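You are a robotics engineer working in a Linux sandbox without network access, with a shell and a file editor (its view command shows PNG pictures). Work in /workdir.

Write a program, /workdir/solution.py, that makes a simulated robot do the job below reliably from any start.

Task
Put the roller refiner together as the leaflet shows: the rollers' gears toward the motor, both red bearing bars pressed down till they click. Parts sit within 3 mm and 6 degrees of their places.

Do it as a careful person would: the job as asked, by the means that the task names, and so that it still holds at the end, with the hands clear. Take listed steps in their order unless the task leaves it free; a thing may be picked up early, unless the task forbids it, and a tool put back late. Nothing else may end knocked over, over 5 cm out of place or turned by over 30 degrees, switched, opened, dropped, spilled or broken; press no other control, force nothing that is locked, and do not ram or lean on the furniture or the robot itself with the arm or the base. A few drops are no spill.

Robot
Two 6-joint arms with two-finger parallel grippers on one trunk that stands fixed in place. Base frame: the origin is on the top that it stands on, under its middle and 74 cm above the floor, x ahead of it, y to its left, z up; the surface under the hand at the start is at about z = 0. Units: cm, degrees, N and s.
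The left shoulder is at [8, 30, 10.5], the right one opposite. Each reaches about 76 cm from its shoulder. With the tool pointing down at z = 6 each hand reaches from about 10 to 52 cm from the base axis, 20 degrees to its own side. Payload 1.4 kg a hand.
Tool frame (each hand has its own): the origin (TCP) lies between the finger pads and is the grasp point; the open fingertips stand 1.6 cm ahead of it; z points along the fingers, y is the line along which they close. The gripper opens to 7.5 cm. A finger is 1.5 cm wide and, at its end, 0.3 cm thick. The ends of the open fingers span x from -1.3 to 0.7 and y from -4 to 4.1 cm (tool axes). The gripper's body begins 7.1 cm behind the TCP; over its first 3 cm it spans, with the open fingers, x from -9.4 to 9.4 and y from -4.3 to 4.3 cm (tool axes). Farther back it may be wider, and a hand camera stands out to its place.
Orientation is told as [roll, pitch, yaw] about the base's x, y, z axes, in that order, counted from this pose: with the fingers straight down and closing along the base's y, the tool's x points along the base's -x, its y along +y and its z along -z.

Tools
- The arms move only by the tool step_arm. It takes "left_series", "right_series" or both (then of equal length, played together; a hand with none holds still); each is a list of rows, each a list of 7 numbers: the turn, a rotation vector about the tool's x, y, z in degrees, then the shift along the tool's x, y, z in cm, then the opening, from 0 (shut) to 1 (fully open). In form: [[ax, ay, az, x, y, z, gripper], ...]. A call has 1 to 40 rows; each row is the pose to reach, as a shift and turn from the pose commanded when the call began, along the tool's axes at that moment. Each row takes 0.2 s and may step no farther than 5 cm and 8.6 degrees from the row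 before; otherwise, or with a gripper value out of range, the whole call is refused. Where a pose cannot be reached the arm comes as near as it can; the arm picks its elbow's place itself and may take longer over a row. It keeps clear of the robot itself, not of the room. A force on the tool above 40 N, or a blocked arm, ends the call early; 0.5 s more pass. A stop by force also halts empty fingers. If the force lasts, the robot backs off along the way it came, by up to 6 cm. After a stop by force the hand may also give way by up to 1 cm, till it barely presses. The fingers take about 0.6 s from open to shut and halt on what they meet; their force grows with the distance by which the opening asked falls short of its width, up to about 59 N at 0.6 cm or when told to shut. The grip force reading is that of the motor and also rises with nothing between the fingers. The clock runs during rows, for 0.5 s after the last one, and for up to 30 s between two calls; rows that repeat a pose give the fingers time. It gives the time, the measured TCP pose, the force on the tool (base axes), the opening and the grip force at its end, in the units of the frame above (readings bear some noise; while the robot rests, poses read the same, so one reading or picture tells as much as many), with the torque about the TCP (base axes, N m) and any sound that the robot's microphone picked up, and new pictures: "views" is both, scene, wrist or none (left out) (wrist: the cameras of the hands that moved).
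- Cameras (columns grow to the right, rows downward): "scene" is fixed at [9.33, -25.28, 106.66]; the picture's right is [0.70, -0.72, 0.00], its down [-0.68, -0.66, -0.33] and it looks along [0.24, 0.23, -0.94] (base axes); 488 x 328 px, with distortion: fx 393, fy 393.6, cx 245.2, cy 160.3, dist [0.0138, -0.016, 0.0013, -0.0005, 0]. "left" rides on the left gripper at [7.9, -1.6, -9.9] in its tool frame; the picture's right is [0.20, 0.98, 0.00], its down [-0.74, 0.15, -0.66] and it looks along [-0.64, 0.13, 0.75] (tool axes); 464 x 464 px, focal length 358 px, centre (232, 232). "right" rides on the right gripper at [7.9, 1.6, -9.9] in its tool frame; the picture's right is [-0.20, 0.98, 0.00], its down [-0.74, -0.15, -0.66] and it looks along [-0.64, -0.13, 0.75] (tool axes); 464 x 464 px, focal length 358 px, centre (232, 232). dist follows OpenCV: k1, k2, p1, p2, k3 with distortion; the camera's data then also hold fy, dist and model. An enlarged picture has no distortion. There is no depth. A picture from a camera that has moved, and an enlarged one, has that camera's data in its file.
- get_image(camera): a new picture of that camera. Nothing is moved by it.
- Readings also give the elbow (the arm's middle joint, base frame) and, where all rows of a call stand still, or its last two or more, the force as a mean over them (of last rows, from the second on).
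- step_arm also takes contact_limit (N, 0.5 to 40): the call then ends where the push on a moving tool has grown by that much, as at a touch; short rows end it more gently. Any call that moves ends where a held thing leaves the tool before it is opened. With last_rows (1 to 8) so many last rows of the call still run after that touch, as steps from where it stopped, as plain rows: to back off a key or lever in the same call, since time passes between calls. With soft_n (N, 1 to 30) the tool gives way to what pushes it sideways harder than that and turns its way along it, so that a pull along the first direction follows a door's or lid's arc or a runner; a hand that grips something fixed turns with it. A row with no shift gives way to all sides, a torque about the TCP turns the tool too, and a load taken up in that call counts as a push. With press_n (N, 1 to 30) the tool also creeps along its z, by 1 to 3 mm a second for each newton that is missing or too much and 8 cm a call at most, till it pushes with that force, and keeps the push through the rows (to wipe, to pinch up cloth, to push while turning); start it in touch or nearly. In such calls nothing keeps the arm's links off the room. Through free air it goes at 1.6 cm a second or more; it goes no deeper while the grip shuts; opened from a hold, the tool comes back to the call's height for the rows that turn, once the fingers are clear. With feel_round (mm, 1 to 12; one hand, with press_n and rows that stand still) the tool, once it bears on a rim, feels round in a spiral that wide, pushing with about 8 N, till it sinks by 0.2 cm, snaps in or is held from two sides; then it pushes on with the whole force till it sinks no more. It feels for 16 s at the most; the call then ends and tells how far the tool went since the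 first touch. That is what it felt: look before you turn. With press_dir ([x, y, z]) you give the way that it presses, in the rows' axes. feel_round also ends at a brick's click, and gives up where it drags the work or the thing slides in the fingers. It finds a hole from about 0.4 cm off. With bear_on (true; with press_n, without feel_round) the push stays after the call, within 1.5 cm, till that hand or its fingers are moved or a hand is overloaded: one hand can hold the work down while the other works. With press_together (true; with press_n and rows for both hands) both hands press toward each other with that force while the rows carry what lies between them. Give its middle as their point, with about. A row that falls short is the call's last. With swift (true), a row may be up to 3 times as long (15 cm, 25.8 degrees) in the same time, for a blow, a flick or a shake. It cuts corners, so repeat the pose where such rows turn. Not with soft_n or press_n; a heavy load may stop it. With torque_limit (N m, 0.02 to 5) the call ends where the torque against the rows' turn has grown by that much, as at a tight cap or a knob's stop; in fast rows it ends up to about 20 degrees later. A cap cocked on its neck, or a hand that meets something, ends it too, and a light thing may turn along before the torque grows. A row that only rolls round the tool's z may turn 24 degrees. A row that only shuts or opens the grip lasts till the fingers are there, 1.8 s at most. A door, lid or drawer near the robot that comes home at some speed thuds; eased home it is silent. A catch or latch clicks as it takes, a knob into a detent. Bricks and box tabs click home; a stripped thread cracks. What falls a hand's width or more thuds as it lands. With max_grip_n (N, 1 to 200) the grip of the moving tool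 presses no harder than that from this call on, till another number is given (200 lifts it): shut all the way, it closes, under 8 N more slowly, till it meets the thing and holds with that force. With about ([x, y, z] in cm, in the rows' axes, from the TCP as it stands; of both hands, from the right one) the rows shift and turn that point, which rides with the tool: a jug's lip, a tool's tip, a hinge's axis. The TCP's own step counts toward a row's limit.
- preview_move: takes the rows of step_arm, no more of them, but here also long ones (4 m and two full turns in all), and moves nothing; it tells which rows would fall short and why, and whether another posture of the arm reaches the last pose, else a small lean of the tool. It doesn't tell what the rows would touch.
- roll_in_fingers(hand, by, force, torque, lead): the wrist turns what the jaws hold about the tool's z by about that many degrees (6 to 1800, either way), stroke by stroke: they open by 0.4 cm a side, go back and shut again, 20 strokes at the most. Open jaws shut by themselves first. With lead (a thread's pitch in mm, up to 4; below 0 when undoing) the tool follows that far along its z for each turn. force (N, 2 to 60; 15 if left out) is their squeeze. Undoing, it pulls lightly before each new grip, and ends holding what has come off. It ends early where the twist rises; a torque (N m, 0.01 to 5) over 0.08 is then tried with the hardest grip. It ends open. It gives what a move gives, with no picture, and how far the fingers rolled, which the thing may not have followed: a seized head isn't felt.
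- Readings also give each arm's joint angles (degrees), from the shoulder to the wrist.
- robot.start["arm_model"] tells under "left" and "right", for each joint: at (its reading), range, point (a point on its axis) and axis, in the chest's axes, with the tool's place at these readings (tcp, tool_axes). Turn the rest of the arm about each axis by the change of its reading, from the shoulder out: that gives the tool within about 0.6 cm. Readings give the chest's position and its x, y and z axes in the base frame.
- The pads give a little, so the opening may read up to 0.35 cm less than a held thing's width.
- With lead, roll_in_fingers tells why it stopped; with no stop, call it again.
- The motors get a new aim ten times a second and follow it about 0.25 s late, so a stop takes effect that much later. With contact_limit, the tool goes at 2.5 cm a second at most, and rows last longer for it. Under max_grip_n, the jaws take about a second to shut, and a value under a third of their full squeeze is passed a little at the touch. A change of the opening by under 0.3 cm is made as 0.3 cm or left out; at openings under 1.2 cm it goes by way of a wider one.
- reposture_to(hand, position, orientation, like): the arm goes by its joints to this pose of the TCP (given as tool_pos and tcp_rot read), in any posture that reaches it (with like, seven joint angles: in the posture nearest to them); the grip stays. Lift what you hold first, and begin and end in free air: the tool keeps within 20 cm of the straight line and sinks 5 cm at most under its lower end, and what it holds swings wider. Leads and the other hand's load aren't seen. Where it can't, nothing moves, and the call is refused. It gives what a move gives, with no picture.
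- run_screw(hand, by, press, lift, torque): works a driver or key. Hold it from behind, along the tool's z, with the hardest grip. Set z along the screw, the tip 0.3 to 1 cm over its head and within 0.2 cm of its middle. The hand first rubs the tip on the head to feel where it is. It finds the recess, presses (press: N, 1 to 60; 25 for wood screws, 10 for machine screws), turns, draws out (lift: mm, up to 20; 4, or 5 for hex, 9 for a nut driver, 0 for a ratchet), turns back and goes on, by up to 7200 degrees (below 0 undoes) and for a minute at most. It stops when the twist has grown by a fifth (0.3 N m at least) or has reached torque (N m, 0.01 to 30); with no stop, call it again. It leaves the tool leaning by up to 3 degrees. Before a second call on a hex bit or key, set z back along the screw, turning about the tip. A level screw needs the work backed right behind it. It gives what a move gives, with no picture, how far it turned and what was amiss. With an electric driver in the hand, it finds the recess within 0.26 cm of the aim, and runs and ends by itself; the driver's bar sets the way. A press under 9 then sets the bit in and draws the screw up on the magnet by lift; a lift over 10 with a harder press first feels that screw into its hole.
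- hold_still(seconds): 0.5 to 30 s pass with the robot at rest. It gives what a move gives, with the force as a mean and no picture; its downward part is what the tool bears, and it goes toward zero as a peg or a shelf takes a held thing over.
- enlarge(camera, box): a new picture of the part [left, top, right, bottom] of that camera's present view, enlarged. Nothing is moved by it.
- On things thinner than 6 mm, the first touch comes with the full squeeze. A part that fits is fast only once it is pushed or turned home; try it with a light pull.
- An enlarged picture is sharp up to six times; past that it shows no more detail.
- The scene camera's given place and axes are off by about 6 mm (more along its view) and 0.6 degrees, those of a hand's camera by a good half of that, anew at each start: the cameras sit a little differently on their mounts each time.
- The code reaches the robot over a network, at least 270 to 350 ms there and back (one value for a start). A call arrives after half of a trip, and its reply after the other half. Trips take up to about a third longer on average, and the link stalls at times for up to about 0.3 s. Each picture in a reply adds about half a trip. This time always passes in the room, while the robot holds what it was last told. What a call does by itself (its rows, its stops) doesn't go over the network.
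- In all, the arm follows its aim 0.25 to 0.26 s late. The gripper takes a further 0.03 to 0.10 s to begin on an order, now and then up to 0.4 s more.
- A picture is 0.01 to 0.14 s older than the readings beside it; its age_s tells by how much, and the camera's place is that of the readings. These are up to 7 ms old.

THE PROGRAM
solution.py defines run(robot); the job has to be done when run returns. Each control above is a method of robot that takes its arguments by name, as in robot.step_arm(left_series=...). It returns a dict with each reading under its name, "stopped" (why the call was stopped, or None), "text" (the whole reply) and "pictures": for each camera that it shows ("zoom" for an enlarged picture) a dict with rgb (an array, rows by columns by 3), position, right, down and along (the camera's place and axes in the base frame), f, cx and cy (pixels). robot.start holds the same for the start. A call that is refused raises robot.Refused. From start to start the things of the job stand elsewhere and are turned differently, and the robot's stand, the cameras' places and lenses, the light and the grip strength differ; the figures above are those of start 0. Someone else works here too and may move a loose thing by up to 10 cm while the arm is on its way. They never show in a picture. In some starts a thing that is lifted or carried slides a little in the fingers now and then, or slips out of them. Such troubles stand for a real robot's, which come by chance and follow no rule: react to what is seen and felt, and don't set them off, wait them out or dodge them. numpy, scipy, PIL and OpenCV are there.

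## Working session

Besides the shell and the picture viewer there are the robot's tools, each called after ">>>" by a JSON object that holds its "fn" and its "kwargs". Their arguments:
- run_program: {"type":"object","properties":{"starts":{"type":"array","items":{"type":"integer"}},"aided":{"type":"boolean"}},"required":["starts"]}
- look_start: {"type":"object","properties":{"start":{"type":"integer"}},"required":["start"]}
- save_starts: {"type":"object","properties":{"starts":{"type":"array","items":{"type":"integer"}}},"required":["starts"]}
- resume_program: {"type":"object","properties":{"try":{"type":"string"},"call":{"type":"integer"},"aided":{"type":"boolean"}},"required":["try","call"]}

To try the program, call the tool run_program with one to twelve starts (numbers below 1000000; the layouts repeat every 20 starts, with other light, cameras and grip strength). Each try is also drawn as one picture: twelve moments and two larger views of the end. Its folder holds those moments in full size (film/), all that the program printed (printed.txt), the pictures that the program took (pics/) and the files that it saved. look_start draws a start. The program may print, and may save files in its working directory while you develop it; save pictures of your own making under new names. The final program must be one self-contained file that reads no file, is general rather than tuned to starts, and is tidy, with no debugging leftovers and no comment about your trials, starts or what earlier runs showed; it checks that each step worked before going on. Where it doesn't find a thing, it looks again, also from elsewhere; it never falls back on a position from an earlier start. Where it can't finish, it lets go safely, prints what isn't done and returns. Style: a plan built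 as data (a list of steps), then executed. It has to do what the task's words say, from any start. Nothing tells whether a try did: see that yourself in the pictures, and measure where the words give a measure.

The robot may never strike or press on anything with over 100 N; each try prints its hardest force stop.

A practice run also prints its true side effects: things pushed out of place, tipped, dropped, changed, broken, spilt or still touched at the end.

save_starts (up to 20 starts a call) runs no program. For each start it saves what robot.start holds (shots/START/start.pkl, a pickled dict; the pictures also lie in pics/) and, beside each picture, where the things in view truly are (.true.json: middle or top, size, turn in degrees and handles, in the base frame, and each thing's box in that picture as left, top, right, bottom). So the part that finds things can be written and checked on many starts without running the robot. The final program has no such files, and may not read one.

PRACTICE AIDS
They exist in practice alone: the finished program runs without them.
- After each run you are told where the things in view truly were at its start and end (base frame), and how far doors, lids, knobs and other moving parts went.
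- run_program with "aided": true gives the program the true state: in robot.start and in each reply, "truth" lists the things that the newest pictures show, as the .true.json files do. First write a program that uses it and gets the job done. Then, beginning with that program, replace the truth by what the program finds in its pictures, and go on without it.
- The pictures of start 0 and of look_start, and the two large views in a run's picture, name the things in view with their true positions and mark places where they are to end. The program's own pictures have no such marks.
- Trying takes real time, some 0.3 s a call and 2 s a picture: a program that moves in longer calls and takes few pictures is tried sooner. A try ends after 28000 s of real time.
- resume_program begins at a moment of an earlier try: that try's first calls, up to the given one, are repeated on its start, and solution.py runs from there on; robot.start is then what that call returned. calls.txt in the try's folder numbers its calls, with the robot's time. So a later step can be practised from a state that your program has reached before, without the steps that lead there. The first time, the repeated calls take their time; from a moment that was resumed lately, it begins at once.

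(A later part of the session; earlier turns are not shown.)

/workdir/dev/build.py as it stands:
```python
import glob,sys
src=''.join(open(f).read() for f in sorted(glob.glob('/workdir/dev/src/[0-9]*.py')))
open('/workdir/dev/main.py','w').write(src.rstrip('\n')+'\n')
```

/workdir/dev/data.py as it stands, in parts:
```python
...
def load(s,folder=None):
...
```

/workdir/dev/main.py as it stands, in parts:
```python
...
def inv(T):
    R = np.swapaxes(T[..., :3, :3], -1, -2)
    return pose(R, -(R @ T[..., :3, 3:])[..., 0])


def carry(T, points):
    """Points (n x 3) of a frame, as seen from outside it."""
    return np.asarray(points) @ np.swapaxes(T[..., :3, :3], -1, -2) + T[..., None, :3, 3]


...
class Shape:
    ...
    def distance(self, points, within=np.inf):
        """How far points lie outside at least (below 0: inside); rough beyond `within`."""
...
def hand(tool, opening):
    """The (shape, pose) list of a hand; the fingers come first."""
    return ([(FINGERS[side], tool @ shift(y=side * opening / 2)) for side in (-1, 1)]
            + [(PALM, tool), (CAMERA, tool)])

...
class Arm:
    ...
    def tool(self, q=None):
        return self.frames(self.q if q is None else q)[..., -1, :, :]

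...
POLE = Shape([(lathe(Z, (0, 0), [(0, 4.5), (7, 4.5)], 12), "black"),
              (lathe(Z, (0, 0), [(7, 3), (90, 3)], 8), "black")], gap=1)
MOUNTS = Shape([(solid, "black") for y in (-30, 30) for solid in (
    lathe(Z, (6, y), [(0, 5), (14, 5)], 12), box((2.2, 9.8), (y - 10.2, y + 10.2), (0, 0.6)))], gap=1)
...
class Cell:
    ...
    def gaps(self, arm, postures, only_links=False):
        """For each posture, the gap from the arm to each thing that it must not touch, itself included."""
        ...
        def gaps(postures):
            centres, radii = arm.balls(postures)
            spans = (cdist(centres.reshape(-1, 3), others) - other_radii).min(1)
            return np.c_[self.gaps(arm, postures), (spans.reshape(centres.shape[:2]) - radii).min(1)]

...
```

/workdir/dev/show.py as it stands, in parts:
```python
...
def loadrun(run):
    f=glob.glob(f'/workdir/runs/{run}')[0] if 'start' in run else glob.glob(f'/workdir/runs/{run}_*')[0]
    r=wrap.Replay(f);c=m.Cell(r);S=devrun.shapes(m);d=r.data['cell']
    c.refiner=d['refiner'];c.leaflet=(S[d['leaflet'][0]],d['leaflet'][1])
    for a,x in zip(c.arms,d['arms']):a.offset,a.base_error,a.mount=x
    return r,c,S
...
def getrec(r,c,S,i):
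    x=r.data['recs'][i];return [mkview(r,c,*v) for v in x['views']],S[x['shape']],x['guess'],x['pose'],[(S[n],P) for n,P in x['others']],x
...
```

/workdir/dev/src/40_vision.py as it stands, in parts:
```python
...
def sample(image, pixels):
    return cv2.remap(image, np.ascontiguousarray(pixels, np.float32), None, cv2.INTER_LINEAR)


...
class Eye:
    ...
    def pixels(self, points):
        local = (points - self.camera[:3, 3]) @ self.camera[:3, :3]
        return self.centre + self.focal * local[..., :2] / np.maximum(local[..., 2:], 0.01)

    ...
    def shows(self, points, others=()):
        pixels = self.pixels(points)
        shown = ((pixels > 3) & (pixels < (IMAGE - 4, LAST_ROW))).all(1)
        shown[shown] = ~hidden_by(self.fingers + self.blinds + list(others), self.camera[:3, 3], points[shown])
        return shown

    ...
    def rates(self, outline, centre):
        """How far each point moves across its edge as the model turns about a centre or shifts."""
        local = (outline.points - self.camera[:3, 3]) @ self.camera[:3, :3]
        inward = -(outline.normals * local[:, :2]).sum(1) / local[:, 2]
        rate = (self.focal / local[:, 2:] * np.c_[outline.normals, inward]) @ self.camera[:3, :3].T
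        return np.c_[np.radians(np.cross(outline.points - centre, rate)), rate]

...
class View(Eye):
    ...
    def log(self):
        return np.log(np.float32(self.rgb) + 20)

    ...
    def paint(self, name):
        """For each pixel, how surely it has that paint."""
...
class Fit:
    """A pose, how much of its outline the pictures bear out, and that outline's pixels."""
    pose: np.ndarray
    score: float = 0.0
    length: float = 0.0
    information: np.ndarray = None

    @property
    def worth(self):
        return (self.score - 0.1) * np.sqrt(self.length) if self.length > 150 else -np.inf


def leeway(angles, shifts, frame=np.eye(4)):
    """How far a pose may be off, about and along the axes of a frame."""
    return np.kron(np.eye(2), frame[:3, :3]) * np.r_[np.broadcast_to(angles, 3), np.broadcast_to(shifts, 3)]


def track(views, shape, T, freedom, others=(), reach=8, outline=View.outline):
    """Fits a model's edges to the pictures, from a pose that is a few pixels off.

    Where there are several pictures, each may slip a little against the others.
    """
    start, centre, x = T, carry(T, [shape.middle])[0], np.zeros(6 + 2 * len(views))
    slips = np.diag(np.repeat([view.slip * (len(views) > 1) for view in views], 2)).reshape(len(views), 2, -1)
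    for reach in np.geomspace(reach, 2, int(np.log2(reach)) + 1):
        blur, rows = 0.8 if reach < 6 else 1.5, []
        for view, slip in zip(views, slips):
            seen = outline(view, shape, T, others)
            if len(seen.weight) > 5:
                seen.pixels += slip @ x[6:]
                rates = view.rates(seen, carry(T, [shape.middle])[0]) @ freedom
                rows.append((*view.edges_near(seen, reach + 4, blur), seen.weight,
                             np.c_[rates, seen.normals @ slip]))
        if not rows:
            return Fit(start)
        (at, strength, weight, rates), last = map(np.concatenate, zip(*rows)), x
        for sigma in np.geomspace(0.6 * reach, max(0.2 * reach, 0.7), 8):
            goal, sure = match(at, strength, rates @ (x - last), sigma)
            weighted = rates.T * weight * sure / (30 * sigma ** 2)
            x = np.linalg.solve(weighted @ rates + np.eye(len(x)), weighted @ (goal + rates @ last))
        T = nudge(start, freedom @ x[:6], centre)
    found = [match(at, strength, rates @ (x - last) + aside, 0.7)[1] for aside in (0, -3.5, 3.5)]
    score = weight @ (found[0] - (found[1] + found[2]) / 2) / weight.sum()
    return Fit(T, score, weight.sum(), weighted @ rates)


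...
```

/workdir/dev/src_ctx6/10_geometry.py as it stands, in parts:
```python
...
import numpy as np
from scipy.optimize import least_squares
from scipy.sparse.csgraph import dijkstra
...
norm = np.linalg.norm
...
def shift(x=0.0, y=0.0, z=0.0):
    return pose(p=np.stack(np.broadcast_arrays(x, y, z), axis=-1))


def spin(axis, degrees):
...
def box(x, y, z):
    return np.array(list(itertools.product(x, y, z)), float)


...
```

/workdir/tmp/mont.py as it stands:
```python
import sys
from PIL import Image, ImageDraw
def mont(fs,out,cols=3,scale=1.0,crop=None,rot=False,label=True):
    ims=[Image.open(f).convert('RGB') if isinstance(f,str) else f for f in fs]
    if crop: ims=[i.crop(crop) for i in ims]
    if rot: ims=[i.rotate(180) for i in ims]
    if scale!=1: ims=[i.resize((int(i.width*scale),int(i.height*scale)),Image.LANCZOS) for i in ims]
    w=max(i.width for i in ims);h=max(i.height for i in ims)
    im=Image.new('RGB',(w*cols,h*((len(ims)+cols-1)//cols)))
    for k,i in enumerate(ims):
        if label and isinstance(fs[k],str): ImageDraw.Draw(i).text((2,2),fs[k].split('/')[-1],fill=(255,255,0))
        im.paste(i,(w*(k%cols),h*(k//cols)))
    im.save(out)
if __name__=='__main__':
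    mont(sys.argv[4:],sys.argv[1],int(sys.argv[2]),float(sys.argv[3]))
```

```bash
cd /workdir; cat > tmp/u2.py <<'E'
from data import *
B,F=pickle.load(open('tmp/selfc.pkl','rb'))
c,V,C,truth=load(1);a=c.arms[1];a.opening=2.5
Bq=np.array([q+(q0-q)*min(s,1) for q0,q,s,t in B])
def feats(Q):
    out=[]
    for q in Q:
        H=m.hand(a.tool(q),2.5);P=[m.carry(T,s.points) for s,T in H]
        out.append([[m.MOUNTS.distance(p).min() for p in P],[m.POLE.distance(p).min() for p in P]])
    return np.array(out)
fb=feats(Bq);gb=c.gaps(a,Bq)[:,[0,1,-1]]
F=F[::3];ff=feats(F);gf=c.gaps(a,F)[:,[0,1,-1]]
own=gb[:,2]>3
print('own',own.sum(),'solid gap pct',np.percentile(fb[own,0].min(1),[0,10,50,90,97,100]),'ball',np.percentile(gb[own,1],[0,10,50,90,97,100]),'link',np.percentile(gb[own,0],[0,10,50,90,97,100]))
po=gb[:,1]>2.5
print('pole',po.sum(),np.percentile(fb[po,1].min(1),[0,10,50,90,97,100]),'ball',np.percentile(gb[po,2],[0,10,50,90,97,100]))
print('free solid',np.percentile(ff[:,0].min(1),[0,1,5,10]),np.percentile(ff[:,1].min(1),[0,1,5,10]),'ball',np.percentile(gf,[0,1,5,10],axis=0))
for q,f,g in zip(Bq[own],fb[own],gb[own]):
    H=m.hand(a.tool(q),2.5);P=np.vstack([m.carry(T,s.points) for s,T in H]);p=P[m.MOUNTS.distance(P).argmin()]
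    d=p-(6,-30,0);print(f[0],g,'r %.1f az %.0f rel %.0f z %.1f'%(np.hypot(*d[:2]),np.degrees(np.arctan2(d[1],d[0])),np.degrees(np.arctan2(d[1],d[0]))-q[0],d[2]),'tool',m.carry(m.inv(a.tool(q)),[p])[0])
E
./py tmp/u2.py | head -90
```

```text
own 100 solid gap pct [-2.32 -0.66  0.6   2.4   2.64  3.41] ball [-2.67 -1.08  0.37  2.09  2.5   3.89] link [-2.53 -1.32  0.35  4.88  7.3   8.33]
pole 110 [-2.84 -2.46 -1.12  0.39  2.69  8.32] ball [-3.   -2.79 -1.55 -0.17  2.74  4.55]
free solid [-2.48 -0.2   1.45  2.43] [-2.84 -2.35 -1.01  0.23] ball [[-2.75 -2.95 -3.  ]
 [-0.76 -0.35 -2.73]
 [ 0.75  1.21 -1.81]
 [ 1.71  2.2  -0.81]]
[5.74 6.56 7.43 0.1 ] [2.64 0.27 5.12] r 5.0 az 86 rel -45 z 13.3 tool [ 10.2    3.2  -12.15]
[10.99  9.07 10.12  0.97] [ 2.7   1.17 14.02] r 6.0 az 41 rel 27 z 13.5 tool [ 10.2    2.95 -12.4 ]
[5.36 5.7  8.82 1.07] [-0.85  0.79  7.14] r 6.1 az 17 rel -37 z 15.1 tool [ 9.94 -3.2  -8.9 ]
[ 3.99  3.63  8.33 -0.05] [ 0.03 -0.11  4.24] r 4.9 az 106 rel -18 z 14.0 tool [10.2   3.2  -9.15]
[3.2  4.81 2.43 4.66] [4.86 2.1  5.46] r 7.6 az 75 rel 11 z 12.0 tool [-4.2 -4.5 -8.5]
[9.99 8.7  8.42 0.34] [-0.6  -0.05 19.84] r 5.0 az -5 rel -8 z 14.3 tool [ 9.43  3.2  -8.9 ]
[ 5.64  4.84  7.82 -0.34] [ 0.48 -0.29  3.21] r 4.5 az 64 rel -20 z 13.7 tool [10.2   3.2  -9.15]
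[ 5.11  7.44  8.25 -1.11] [-0.13 -1.97  4.86] r 3.8 az 112 rel -22 z 12.9 tool [10.2  -3.2  -9.65]
[ 9.41 10.43  7.68 -1.4 ] [ 1.55 -1.47 15.99] r 3.5 az -33 rel -11 z 12.6 tool [ 10.2   -3.2  -12.15]
[ 9.45  7.16  7.28 -0.61] [ 0.62 -0.94 11.39] r 4.3 az 17 rel -9 z 13.4 tool [10.2   2.95 -8.9 ]
[ 5.21  3.9   7.76 -1.5 ] [-0.46 -1.95  7.86] r 3.5 az 46 rel -9 z 12.3 tool [10.2  -2.46 -8.9 ]
[ 4.78  4.72  5.24 -0.02] [-0.05 -0.32  5.76] r 4.6 az 18 rel -60 z 14.0 tool [10.2   2.95 -8.9 ]
[6.58 2.68 1.76 0.04] [ 1.46 -0.14 17.45] r 5.0 az -53 rel -61 z 13.8 tool [  6.6    3.2  -11.65]
[1.36 6.17 0.76 1.62] [ 0.36  1.13 13.83] r 5.7 az -23 rel 6 z 14.4 tool [ 0.5  -4.5  -8.27]
[10.2   7.92  7.48 -0.05] [ 0.6  -0.04 13.31] r 5.0 az -13 rel -39 z 13.9 tool [10.2   3.2  -9.65]
[6.56 5.74 4.43 0.87] [3.29 0.3  6.24] r 6.0 az 75 rel -52 z 9.8 tool [10.2   3.2  -9.65]
[5.5  3.15 2.88 2.51] [-1.26  2.09  5.41] r 3.9 az 86 rel -44 z 16.5 tool [ 6.86  3.2  -8.9 ]
[3.16 4.86 8.89 0.67] [0.18 0.39 4.3 ] r 5.7 az 132 rel 3 z 13.2 tool [10.2   0.98 -8.9 ]
[3.64 1.46 4.23 0.48] [ 1.68 -0.27  3.77] r 5.5 az 8 rel -62 z 14.5 tool [  8.91   3.2  -12.4 ]
[2.85 4.07 2.64 4.97] [5.3  2.67 4.55] r 7.8 az 105 rel 8 z 13.0 tool [ 0.25 -4.5  -8.5 ]
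[8.39 8.17 7.43 1.29] [-1.03  1.28 19.  ] r 5.0 az -51 rel -43 z 15.3 tool [10.2  -2.95 -8.9 ]
[2.   3.5  1.09 3.14] [3.78 1.06 4.11] r 6.0 az 123 rel 16 z 13.4 tool [ 0.5  -4.5  -8.27]
[1.61 6.46 0.45 2.12] [ 0.02  0.8  13.28] r 5.6 az -15 rel 24 z 13.3 tool [ 0.5  -4.5  -8.27]
[9.13 7.61 6.92 0.62] [-1.    0.58 17.31] r 5.6 az -37 rel -36 z 14.6 tool [10.2  -0.49 -8.9 ]
[10.95 10.13  9.56  0.59] [ 0.58 -0.09  5.21] r 5.6 az 74 rel 4 z 14.6 tool [ 10.2    1.48 -12.4 ]
[4.68 3.89 3.31 1.7 ] [1.66 1.11 3.38] r 6.5 az 73 rel -49 z 15.7 tool [ 6.86  3.2  -8.9 ]
[4.1  4.69 5.63 0.64] [-0.51  0.12  6.65] r 5.1 az 7 rel -49 z 14.6 tool [10.2   1.97 -8.9 ]
[ 2.92  3.74  7.89 -1.35] [-0.97 -1.87  3.66] r 3.5 az 78 rel -3 z 12.7 tool [10.2  -1.97 -8.9 ]
[5.55 2.62 1.45 2.85] [4.26 1.75 4.38] r 6.4 az 81 rel -8 z 14.8 tool [ 0.5   4.5  -8.27]
[ 7.04  3.46  2.17 -0.07] [ 2.07 -0.35 10.52] r 5.0 az -12 rel -35 z 12.0 tool [ 7.37  3.2  -8.9 ]
[7.15 4.96 4.91 2.72] [-1.46  2.15 14.93] r 4.9 az -3 rel -19 z 16.7 tool [ 6.6   2.95 -8.9 ]
[5.29 5.47 7.89 0.95] [-0.75  0.69  4.82] r 5.6 az 33 rel -37 z 14.9 tool [10.2  0.  -8.9]
[ 7.69  6.88  7.58 -0.19] [-0.92 -0.17  4.26] r 4.7 az 149 rel 25 z 13.8 tool [10.2   2.46 -8.9 ]
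[6.2  3.54 3.09 2.04] [-1.19  1.78  3.87] r 6.6 az -4 rel -76 z 16.0 tool [10.2  -0.49 -8.9 ]
[6.76 6.77 6.77 1.25] [-2.53  0.98 12.51] r 5.9 az 71 rel 40 z 15.2 tool [ 8.91  3.2  -8.9 ]
[7.33 4.79 4.13 2.39] [-1.34  2.2   4.09] r 3.3 az 41 rel -81 z 16.4 tool [ 9.94  3.2  -8.9 ]
[10.67  9.09  9.05  0.86] [-1.13  0.7  11.08] r 5.5 az 24 rel -15 z 14.9 tool [ 9.43  3.2  -8.9 ]
[4.29 4.21 3.17 0.23] [ 2.11 -0.22  4.17] r 5.3 az 72 rel -45 z 11.2 tool [ 8.4  3.2 -8.9]
[ 7.49  7.42  6.98 -2.32] [-0.43 -2.67 13.55] r 2.6 az 19 rel -5 z 11.3 tool [10.2  -3.2  -9.15]
[8.24 7.87 7.48 2.14] [7.43 2.71 4.26] r 7.1 az 67 rel 5 z 7.6 tool [ 10.2    3.2  -12.15]
[2.35 4.99 3.6  5.01] [6.32 1.78 5.15] r 12.6 az 84 rel 19 z 2.8 tool [ 0.57 -1.67  0.68]
[ 3.71  2.97  5.94 -1.73] [-2.24 -1.96  9.83] r 1.5 az 38 rel 1 z 12.3 tool [ 9.94 -3.2  -8.9 ]
[ 5.58  4.49  7.16 -0.02] [2.3  0.21 5.51] r 4.9 az 26 rel -51 z 13.7 tool [  9.94   3.2  -12.4 ]
[ 7.3   6.76  8.27 -0.33] [ 0.82 -0.8   3.01] r 4.5 az 64 rel -26 z 13.7 tool [10.2   3.2  -9.65]
[7.68 4.06 3.42 0.54] [ 1.55 -0.13 18.78] r 5.6 az -74 rel -64 z 11.2 tool [ 8.91  3.2  -8.9 ]
[10.12  8.12  6.93 -0.78] [ 0.98 -1.08 15.71] r 4.2 az -39 rel -17 z 13.2 tool [10.2   3.2  -9.15]
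[6.23 6.43 6.94 2.35] [-1.76  1.97  5.65] r 6.1 az 72 rel -54 z 16.3 tool [10.2  -2.95 -8.9 ]
[2.21 4.19 1.   0.07] [2.97 0.03 7.83] r 5.0 az 175 rel 39 z 10.9 tool [ 6.86 -3.2  -8.9 ]
[7.22 6.38 7.46 0.83] [-0.28  0.83  5.37] r 4.2 az 105 rel -32 z 14.8 tool [ 9.94  3.2  -8.9 ]
[ 7.7   6.62  8.3  -0.24] [ 2.48 -0.05  4.19] r 4.6 az 100 rel -23 z 13.8 tool [ 10.2    3.2  -11.65]
[ 6.96  7.11  6.65 -0.61] [-2.05 -1.09 13.22] r 4.3 az 74 rel 45 z 13.4 tool [10.2   0.98 -8.9 ]
[ 1.08  2.65  4.61 -0.93] [ 0.18 -1.45  3.31] r 4.1 az 132 rel 59 z 11.4 tool [ 9.43 -3.2  -8.9 ]
[9.01 7.86 7.55 1.55] [-1.21  1.14 19.68] r 3.2 az -20 rel -14 z 15.5 tool [10.2   2.95 -8.9 ]
[3.11 3.07 2.04 1.85] [4.27 1.66 5.28] r 6.8 az 158 rel 40 z 11.1 tool [ 6.6  -3.2  -9.15]
[ 8.61  7.61  6.31 -0.05] [0.51 0.12 5.39] r 4.2 az 28 rel -35 z 13.9 tool [10.2   2.95 -8.9 ]
[ 8.25  7.5   7.09 -1.52] [ 1.52 -1.47  5.47] r 3.5 az 75 rel -11 z 12.3 tool [ 10.2   -3.2  -10.65]
[ 4.1   6.43  8.87 -0.35] [-0.8  -0.82  5.79] r 4.5 az 137 rel 5 z 13.7 tool [10.2  -0.49 -8.9 ]
[8.65 8.27 7.08 1.35] [-0.47  1.4  15.61] r 5.7 az -32 rel -46 z 15.4 tool [10.2  -2.95 -8.9 ]
[4.38 5.29 3.8  2.38] [2.   1.78 3.78] r 7.2 az 130 rel 44 z 16.4 tool [ 6.6  -2.95 -8.9 ]
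[7.37 4.47 4.02 0.53] [-0.5   0.65  3.4 ] r 5.3 az 55 rel -51 z 14.5 tool [10.2   0.98 -8.9 ]
[8.37 7.85 8.35 1.75] [-1.17  1.21 14.  ] r 5.1 az -17 rel -40 z 15.8 tool [10.2  -2.95 -8.9 ]
[5.15 2.42 1.3  3.2 ] [4.31 1.57 4.28] r 6.4 az 78 rel -12 z 14.5 tool [ 0.5   4.5  -8.27]
[ 7.27  7.53  8.15 -0.38] [ 2.54 -0.33  6.7 ] r 4.5 az 36 rel -19 z 13.6 tool [ 10.2   -2.95 -12.4 ]
[ 9.18  9.06  8.78 -0.65] [-0.68 -1.02 18.24] r 4.2 az 15 rel 7 z 13.4 tool [10.2  -0.49 -8.9 ]
[10.02 10.52  8.52  0.22] [ 0.87 -0.7  14.75] r 5.3 az -16 rel -25 z 14.1 tool [ 10.2   -3.2  -11.65]
[2.37 3.14 2.66 2.82] [4.5  2.34 4.46] r 12.0 az 102 rel -2 z 3.0 tool [ 0.57 -1.39  1.55]
[8.67 8.35 8.26 0.11] [-1.56 -0.27 13.51] r 4.9 az 56 rel 26 z 14.1 tool [10.2   2.46 -8.9 ]
[ 9.83  8.11  9.43 -0.01] [ 0.35 -0.65 11.79] r 5.1 az 44 rel 13 z 13.5 tool [10.2   0.98 -8.9 ]
[5.89 6.87 8.02 0.76] [-1.32  0.15  4.44] r 5.7 az 38 rel -32 z 14.7 tool [10.2  -1.48 -8.9 ]
[8.6  8.33 8.01 3.41] [7.3  3.89 3.66] r 11.6 az 66 rel -14 z 4.0 tool [ 9.94  3.2  -8.9 ]
[ 8.04  6.72  8.34 -0.02] [-1.32 -0.65 12.67] r 4.6 az 55 rel 26 z 14.0 tool [10.2   0.98 -8.9 ]
[2.45 4.24 1.71 0.4 ] [ 0.53 -0.14  4.84] r 5.4 az 158 rel 67 z 14.2 tool [ 6.86 -3.2  -8.9 ]
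[6.88 7.27 7.3  1.15] [-1.07  0.89  4.68] r 5.7 az 27 rel -42 z 15.1 tool [10.2  -1.48 -8.9 ]
[6.08 6.18 9.63 0.12] [2.19 0.57 4.18] r 5.1 az 65 rel -7 z 13.9 tool [ 10.2    3.2  -12.15]
[3.71 4.75 2.64 5.16] [6.07 2.03 4.13] r 7.8 az 106 rel 13 z 10.1 tool [-5.69 -4.5  -8.5 ]
[4.24 6.36 9.76 0.25] [ 0.58 -0.34  4.07] r 5.3 az 135 rel 12 z 13.1 tool [10.2   0.98 -8.9 ]
[2.79 3.07 2.36 5.57] [5.08 1.69 3.63] r 7.4 az 102 rel 5 z 11.5 tool [-5.19 -4.5  -8.5 ]
[5.59 2.71 1.82 4.23] [3.68 1.01 5.46] r 6.9 az 103 rel -12 z 15.7 tool [-1.73  4.5  -8.5 ]
[6.2  5.15 9.08 0.29] [-0.3   0.06  7.96] r 5.2 az 33 rel -17 z 14.3 tool [10.2   0.49 -8.9 ]
[7.95 7.15 6.13 0.82] [-0.27  0.8   5.3 ] r 5.4 az 35 rel -43 z 14.8 tool [10.2   0.49 -8.9 ]
[2.92 4.68 2.22 5.67] [4.81 1.53 4.44] r 7.3 az 73 rel -0 z 12.1 tool [-6.18 -4.5  -8.5 ]
[2.57 5.7  2.07 2.01] [-0.82  1.79  6.86] r 4.2 az 123 rel 64 z 16.0 tool [ 6.86 -3.2  -8.9 ]
[6.27 6.34 6.53 1.66] [-1.34  1.32  6.97] r 6.3 az 9 rel -53 z 15.7 tool [10.2  -1.48 -8.9 ]
[8.67 9.05 8.32 0.3 ] [-1.75 -0.02 18.24] r 5.2 az -49 rel -17 z 14.3 tool [10.2  -2.46 -8.9 ]
```

```bash
cd /workdir; ./tr 022_start135 "recognise PAN" | head -90; ./py dev/slides.py 022_start135 2>&1 | head -30
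```

```text
[72] fit#38 recognise PAN s 0.25 w 9.9 moved [-0.08 -0.12 -0.43] [2.4 7.1 -0.2]
[72] fit#39 recognise PAN s 0.16 w 1.1 moved [-0.32 -1.3 -0.75] [4.3 7.3 10.1]
[72] fit#40 recognise PAN s 0.24 w 9.7 moved [0.02 0.37 0.68] [-4.4 4.6 1.]
[72] fit#41 recognise PAN s 0.14 w 1.3 moved [-0.7 -2.74 -0.96] [5. -0.1 99.3]
[72] fit#42 recognise PAN s 0.17 w 4.2 moved [-0.08 0.2 -0.34] [8.9 5.8 178.6]
[72] fit#43 recognise PAN s 0.19 w 1.8 moved [-0.06 -0.35 -0.42] [6.1 2. 1.2]
[72] fit#44 recognise PAN s 0.23 w 3.0 moved [-1.38 -0.7 0.65] [3.1 2.7 -57.3]
[72] fit#45 recognise PAN s 0.13 w 1.3 moved [2.43 -1.06 -2.46] [2.8 1. 55.4]
[72] fit#46 recognise PAN s 0.12 w 1.3 moved [-1.22 3.97 1.19] [-7.2 -5.5 -89.4]
[73] travel left to [26.13 23.27 11.4] qerr [-0.13 -0.24 -0.54 0.05 -0.2 0.5] 0.0s
[75] travel left to [23.79 20.34 11.54] qerr [0.48 0.1 -0.18 -0.29 0.23 0.87] 0.1s
[76] fit#47 recognise PAN s 0.25 w 11.7 moved [0.13 0.04 0.02] [1.2 2.2 -0.8]
[76] spot pan [20.34 23.18 0.76] 7.7s
[76] fit#48 recognise CHUTE s 0.03 w -0.9 moved [-0.88 -1.52 -0.93] [-1.7 1.2 -14.6]
[76] fit#49 recognise CHUTE s 0.17 w 1.8 moved [0.45 0.7 -0.84] [-87.8 -155.9 -19.3]
[76] fit#50 recognise CHUTE s 0.32 w 3.2 moved [0.89 1.32 1.66] [-147.8 41.2 -30.4]
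[76] fit#51 recognise CHUTE s 0.21 w 2.4 moved [-0.27 -0.19 1.77] [-40.2 154. -0.3]
[76] fit#52 recognise CHUTE s 0.38 w 6.2 moved [-0.32 0.16 -1.08] [1.6 -0.4 176.2]
[76] fit#53 recognise CHUTE s 0.20 w 4.5 moved [0.13 -0.41 -0.5] [162.5 -4.5 0.4]
[76] fit#54 recognise CHUTE s 0.25 w 2.8 moved [2.19 1.02 0.51] [-93.4 140.3 29.2]
[76] fit#55 recognise CHUTE s 0.16 w 1.6 moved [-3.21 0.06 5.25] [-59.6 164.6 23.9]
[76] fit#56 recognise CHUTE s 0.17 w 2.3 moved [-0.17 -0.28 1.74] [15.3 24.3 -86.1]
[76] fit#57 recognise CHUTE s 0.12 w 1.1 moved [-0.16 -0.26 1.5] [-160. 10.1 2.1]
[76] fit#58 recognise CHUTE s 0.41 w 6.1 moved [-0.02 -0.21 0.74] [4.1 23.5 7.1]
[76] spot chute [6.57 36.25 1.73] 16.2s
[76] ## Step: set the pan between the walls
[76] plan_pick 6.0 right g6 open 2.5 part [20.34 23.18 0.76] 0.8s
[77] travel left to [25.8 43.1 26.02] qerr [-0.38 0.79 0.46 0.14 -0.16 -0.45] 0.0s
[78] travel right to [17.78 14.56 9.95] qerr [-0.16 -0.22 -0.58 0.25 -0.49 -0.25] 0.2s
[79] fit#59 part PAN s 0.30 w 8.8 moved [0.7 -0.04 0.13] [-0. -5.7 1.2]
[81] r settle2 5.45 to [19.75 14.58 5.29] err [0.01 -0.18 -0.19] 0.31deg F [-0. -5. -1.] sag [0.05 0.11 -0.56 0.17 -0.02 -0.11]
[82] fit#60 part PAN s 0.27 w 6.7 moved [-0.78 0.96 -0.31] [-0.9 -1.7 -1.7]
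[82] ## setback: the pan lies a little differently
[86] r approach1 5.98 to [17.78 14.64 10.37] err [-0.08 -0.07 -0.17] 0.37deg F [-0. -2. -1.]
[87] plan_pick 7.7 right g6 open 1.3 part [20.36 24.09 0.59] 0.9s
[88] travel right to [16.57 15.66 9.52] qerr [-0.09 -0.24 -0.4 0.49 -0.34 -0.01] 0.0s
[89] fit#61 part PAN s 0.24 w 5.8 moved [-0.05 -1.33 -0.25] [-0.8 0.2 -0.3]
[89] ## setback: the pan lies a little differently
[93] r approach1 0.05 to [16.53 15.59 9.85] err [0.02 -0. 0.05] 0.15deg F [-0. -0. -0.]
[94] plan_pick 8.2 right g25 open 1.3 part [20.31 22.74 0.34] 0.9s
[95] travel right to [16.1 14.45 8.33] qerr [-0.36 0.93 -0.62 0.43 -0.59 -0.57] 0.0s
[96] fit#62 part PAN s 0.29 w 8.6 moved [-0.04 -0.06 0.61] [1.1 2.8 1.4]
[98] r settle2 4.36 to [19.54 14.21 5.04] err [-0.05 -0.04 -0.26] 0.19deg F [0. 0. -1.] sag [-0.07 -0.16 -0.29 0.21 -0.08 -0.17]
[99] fit#63 part PAN s 0.26 w 10.4 moved [-0.46 0.15 0.28] [0.3 0.9 0.9]
[105] r settle6 0.58 to [19.28 14.33 5.28] err [0.09 0.12 0.12] 0.13deg F [1. 2. 1.] sag [-0. 0.05 -0.11 -0.12 -0. -0.02]
[106] r approach1 2.64 to [20.79 14.39 3.17] err [-0.04 0.12 0.24] 0.39deg F [-0. -1. 1.]
[107] set_jaws right 0.00 -> 0.00 0.0s
[108] fit#64 refit PAN s 0.27 w 7.8 moved [-0.07 -0.3 0.06] [0.1 0.8 -0.3]
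[108] at [-5.75 23.86 1.11] yaw -89.4 up [-0.8 0.] true [-6.3 22. 0.8] yaw 0 tilt 0 inhand [1.6 8.16 0.63]
[109] set_jaws right 1.30 -> 1.30 0.0s
[109] ## setback: the fingers didn't close on the pan as they should
[113] r approach1 6.34 to [16.22 14.39 7.85] err [-0.09 -0.29 -0.24] 0.40deg F [2. -9. -2.]
[114] plan_pick 7.9 right g6 open 2.5 part [19.76 22.86 1.23] 0.8s
[115] travel right to [16.88 14.21 10.29] qerr [0.05 -0.6 0.32 -0.17 0.29 0.11] 0.0s
[116] fit#65 part PAN s 0.25 w 6.1 moved [0.16 -0.45 -0.39] [-1.2 -2. -2.1]
[118] r settle2 5.35 to [18.34 13.99 5.46] err [-0.02 0.12 0.19] 0.30deg F [-0. 2. 0.] sag [-0.01 0.03 0.34 -0.1 0.11 0.05]
[119] fit#66 part PAN s 0.23 w 8.0 moved [-0.08 0.05 0.17] [1.1 0.7 0.8]
[122] r settle3 0.25 to [18.43 13.95 5.48] err [0.05 -0. 0.17] 0.18deg F [-0. -0. -0.] sag [0.09 -0.07 -0.09 0.05 0.07 0.16]
[123] r approach1 2.74 to [19.4 13.98 3.07] err [-0.16 0.17 0.38] 0.34deg F [-1. -1. 2.]
[124] set_jaws right 0.00 -> 0.00 0.0s
[125] fit#67 refit PAN s 0.30 w 8.6 moved [0.06 -0.04 0.03] [0.2 0.5 -0.1]
[125] at [-5.56 23.75 0.91] yaw -90.0 up [-0.9 1.7] true [-6.3 22. 0.8] yaw 0 tilt 0 inhand [0.06 8.41 1.84]
[126] set_jaws right 2.50 -> 2.49 0.0s
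[126] ## setback: the fingers didn't close on the pan as they should
[130] r approach1 7.47 to [16.92 14.16 10.61] err [0.19 -0.14 0.07] 0.35deg F [1. 2. -1.]
[131] plan_pick 8.8 right g25 open 2.5 part [19.86 22.45 1.02] 0.9s
[132] travel right to [16.15 13.9 8.98] qerr [-0.41 -0.79 0.03 -0.44 -0.61 -0.83] 0.0s
[133] fit#68 part PAN s 0.31 w 9.2 moved [0.51 -2.07 -0.44] [-0.9 -0.9 -1.]
[133] ## setback: the pan lies a little differently
[137] r approach1 0.17 to [16.3 13.97 9.49] err [0.11 -0.01 0.13] 0.20deg F [0. -3. -1.]
[138] plan_pick 8.9 right g6 open 2.5 part [20.38 20.37 0.58] 0.9s
[139] travel right to [16.83 12.01 9.67] qerr [0.33 -0.9 0.22 -0.56 0.54 0.24] 0.0s
[140] fit#69 part PAN s 0.28 w 7.1 moved [-0.12 -0.02 -0.12] [-0.2 -0.8 0.3]
[142] r settle2 5.52 to [18.59 11.95 5.04] err [0.02 0.18 0.] 0.19deg F [1. 4. 1.] sag [-0.03 -0.21 0.33 0.05 -0.01 0.01]
[143] fit#70 part PAN s 0.28 w 11.1 moved [-0.39 0.13 0.48] [1.8 1.4 2.]
[147] r settle4 0.33 to [18.59 11.91 5.29] err [0.06 0.06 0.] 0.44deg F [-1. -4. -3.] sag [-0.02 -0.11 -0.27 0.18 0.04 0.13]
[148] r approach1 2.58 to [19.58 11.99 2.88] err [-0.01 0.09 0.48] 0.52deg F [-2. -0. 3.]
[149] set_jaws right 0.00 -> 0.24 0.0s
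[150] fit#71 refit PAN s 0.37 w 11.9 moved [-0.2 -0.23 0.03] [0.2 0.7 0.9]
[150] at [-5.77 21.92 1.05] yaw -88.2 up [-2.6 1.8] true [-6.3 22. 0.9] yaw 1 tilt 1 inhand [0.49 8.23 1.75]
[151] r approach1 7.13 to [19.63 12.23 10.54] err [0.08 0.12 0.41] 0.42deg F [1. 4. -1.]
[152] fit#72 refit PAN s 0.38 w 12.1 moved [-0. -0. -0.] [0.2 0. 0.3]
[152] at [-5.62 22.07 8.68] yaw -88.0 up [-3.3 2.] true [-6.2 22.3 8.4] yaw 1 tilt 1 inhand [0.5 8.22 1.75]
[153] travel right to [25.15 -9.56 15.19] qerr [0.08 0.44 -1.06 0.59 -0.1 0.05] 0.3s
[155] r settle2 0.35 to [25.15 -9.56 15.19] err [-0.02 -0.03 0.21] 0.10deg F [-0. -2. -4.] sag [0.01 -0.02 0.08 -0.18 0.06 0.12]
[156] travel left to [35.66 11.26 18.51] qerr [0.26 -0.24 -0.68 0.58 -0.6 0.34] 0.0s
[156] watch 1 camera [9.81 19.14 28.3] own [-10.77 -6.26 20.49] 0.9s
[157] fit#73 refiner REFINER s 0.42 w 8.3 moved [0.08 -0.32 -0.04] [0.8 -0.6 0.3]
[158] fit#74 refiner REFINER s 0.33 w 13.1 moved [-0.23 -0.01 0.08] [-0.5 0.1 0.1]
[158] fit#75 gauge PAN s 0.22 w 6.6 moved [-0.31 0.58 0.34] [-1.4 2.1 -0.4]
022_start135 255 257 l refiner roller tool [0.4 0.5 0.1] world [-0.4  0.2 -0.5] z 15.5 tilt 90 90 open 3.94
022_start135 394 396 l bearing bar tool [-0.5 -0.3  0. ] world [-0.3 -0.4  0.2] z 16.0 tilt 50 0 open 1.12
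```

```bash
cd /workdir; ./py dev/show.py 022_start135 47,59,60,61,63,64,68,70 1.0 4
```

```text
(no output)
```

View /workdir/tmp/m0.png

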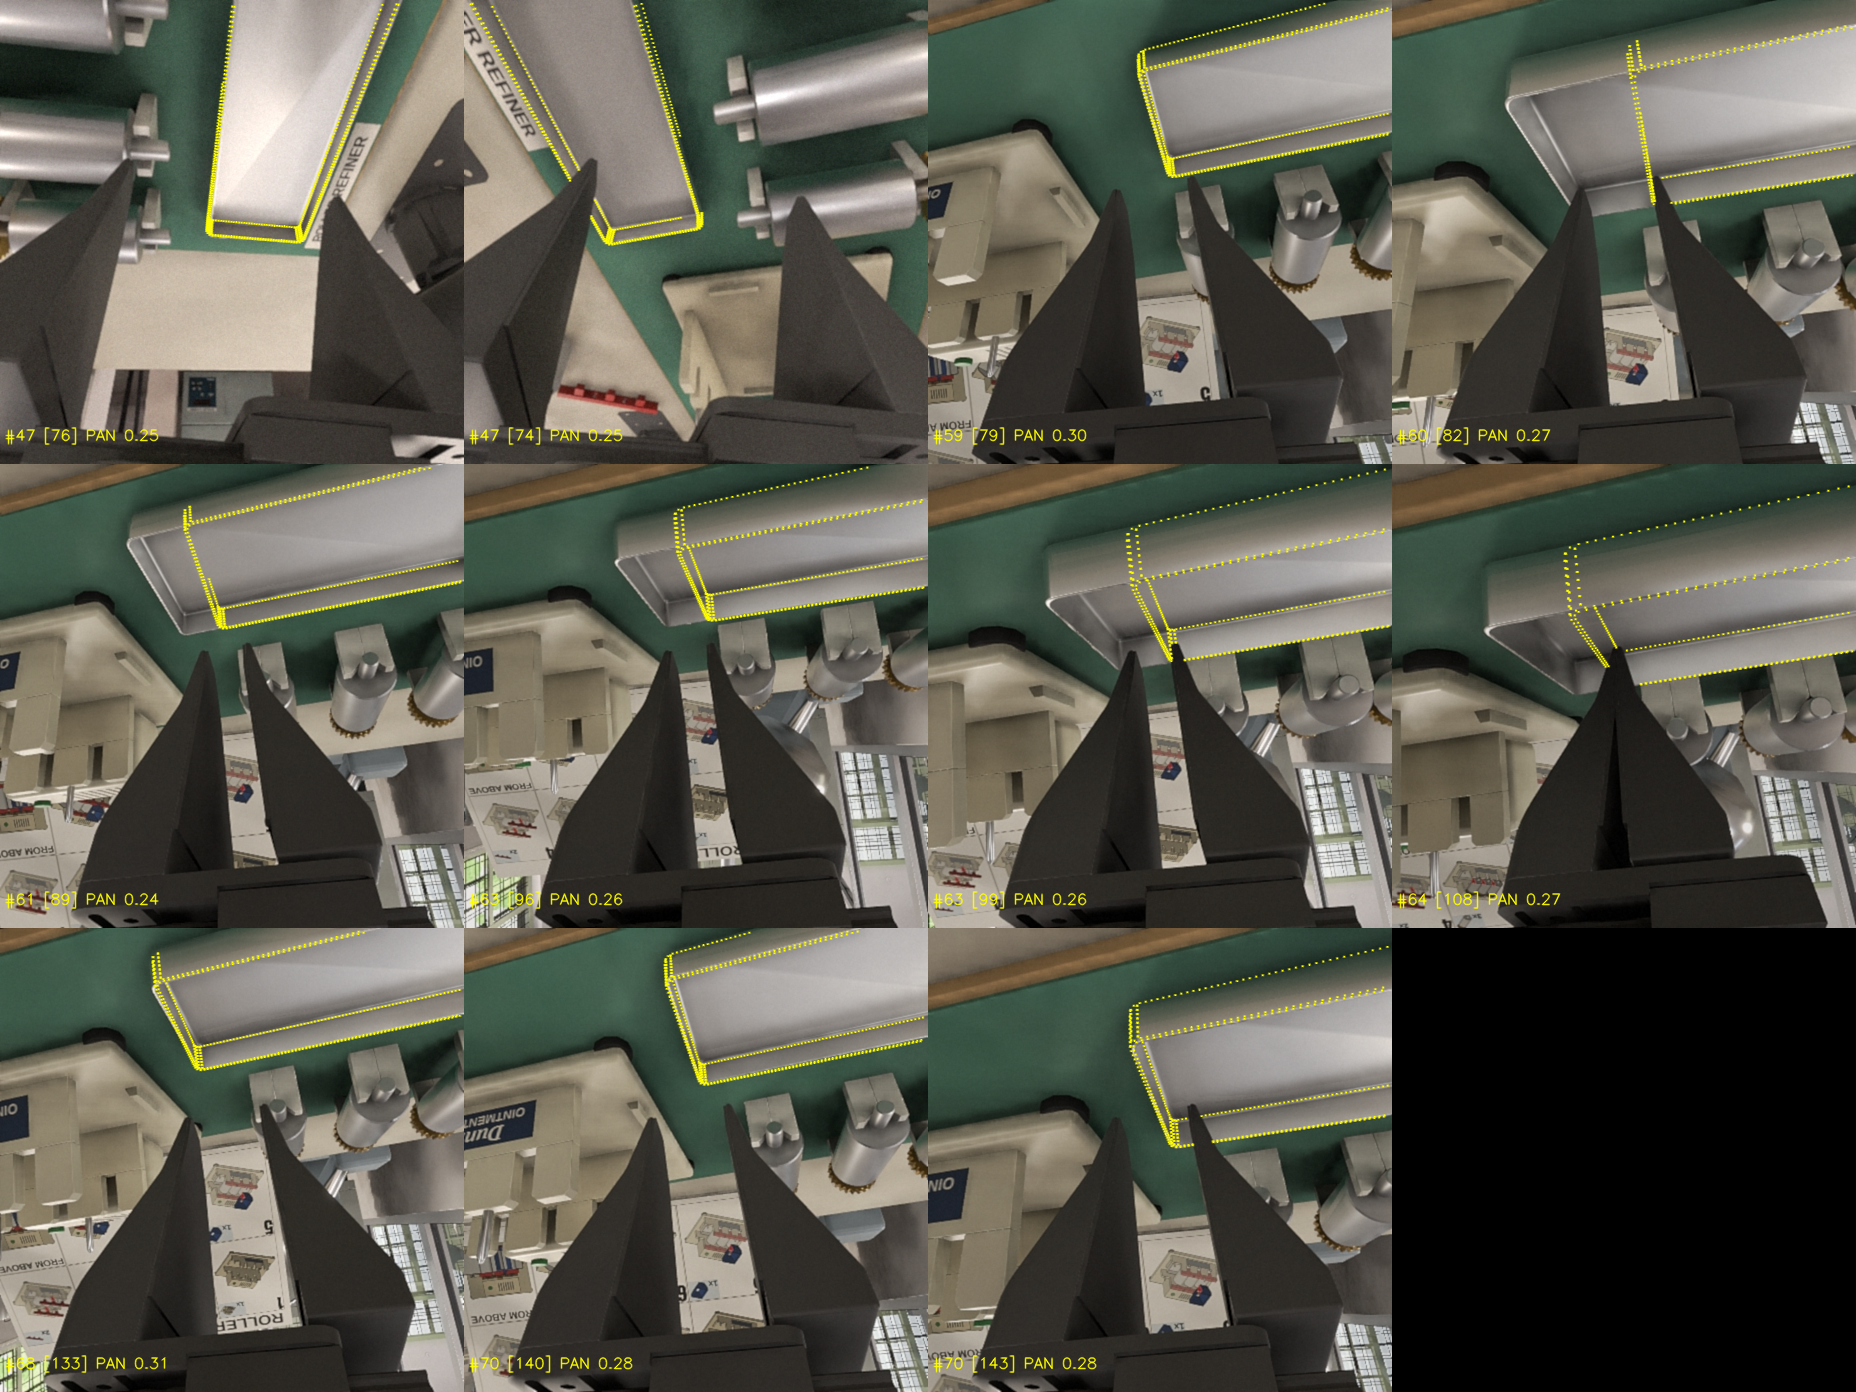

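```bash
cd /workdir; python3 - <<'E'
def sub(f,a,b):
    p='dev/src/'+f;s=open(p).read();assert s.count(a)==1,(f,a,s.count(a));open(p,'w').write(s.replace(a,b))
sub('40_vision.py','''    score = weight @ (found[0] - (found[1] + found[2]) / 2) / weight.sum()
    return Fit(T, score, weight.sum(), weighted @ rates)
''','''    support = weight * (found[0] - (found[1] + found[2]) / 2)
    shifts = rates[:, 3:6]
    weakest = eigvalsh(shifts.T * support @ shifts, shifts.T * weight @ shifts + 1e-6 * np.eye(3))[0]
    return Fit(T, support.sum() / weight.sum(), weight.sum(), weakest)
''')
sub('40_vision.py','    information: np.ndarray = None\n','    weakest: float = 0.0\n')
sub('10_geometry.py','from scipy.optimize','from scipy.linalg import eigvalsh\nfrom scipy.optimize')
E
grep -n "information" dev/src/* ; cat > tmp/u3.py <<'E'
"""labelled recorded fits"""
from show import *
NAMES={'ROLLER':'refiner roller','BAR':'bearing bar','HOPPER':'feed hopper','PAN':'drip pan','CHUTE':'take-off chute'}
out=[]
for run in sys.argv[1:]:
    r,c,S=loadrun(run);R=None
    for i,x in enumerate(r.data['recs']):
        if x['shape'] not in NAMES or not x['views']:continue
        V,sh,G,P,O,x=getrec(r,c,S,i)
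        L=[t for v in V for t in r.log[v.index][2]['truth']];R=[t for t in L if t['name']=='roller refiner'] or R
        L=[t for t in (L if x['tag']=='recognise' else r.log[max(v.index for v in V)][2]['truth']) if t['name']==NAMES[x['shape']]]
        Tr=m.shift(*R[0]['centre'][:2])@m.spin(2,R[0]['yaw']+90)@m.shift(-3.1,.6,.9)
        C=m.carry(m.inv(c.refiner)@P,sh.corners);p=m.carry(m.inv(c.refiner)@P,[sh.middle])[0]
        e=min([m.norm(m.carry(m.inv(Tr),[t['centre']])[0]-p) for t in L]+[99])
        f=m.track(V,sh,P,m.leeway(.01,.002),O,2)
        if f.length==0:continue
        pts=sh.middle+m.box(*[np.linspace(-.8,.8,9)]*3)*sh.half;pts=m.carry(P,pts[sh.distance(pts)<.3])
        vals=np.concatenate([m.sample(v.paint('steel'),v.pixels(pts)[None])[0][v.shows(pts,O)] for v in V])
        out.append(dict(run=run,i=i,tag=x['tag'],shape=x['shape'],score=x['score'],worth=x['worth'],weak=f.weakest,e=e,steel=vals.mean() if len(vals) else -1,low=m.carry(P,sh.corners)[:,2].min(),n=len(V)))
    print(run,len(out),flush=True)
pickle.dump(out,open('tmp/lab.pkl','wb'))
E
time ./py tmp/u3.py 022_start124 022_start131 022_start133 022_start134 022_start135 022_start137 022_start138
```

```text
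022_start124 112
022_start131 225
022_start133 328
022_start134 448
022_start135 557
022_start137 670
022_start138 774
real	0m50.879s
user	0m50.185s
sys	0m0.580s
```

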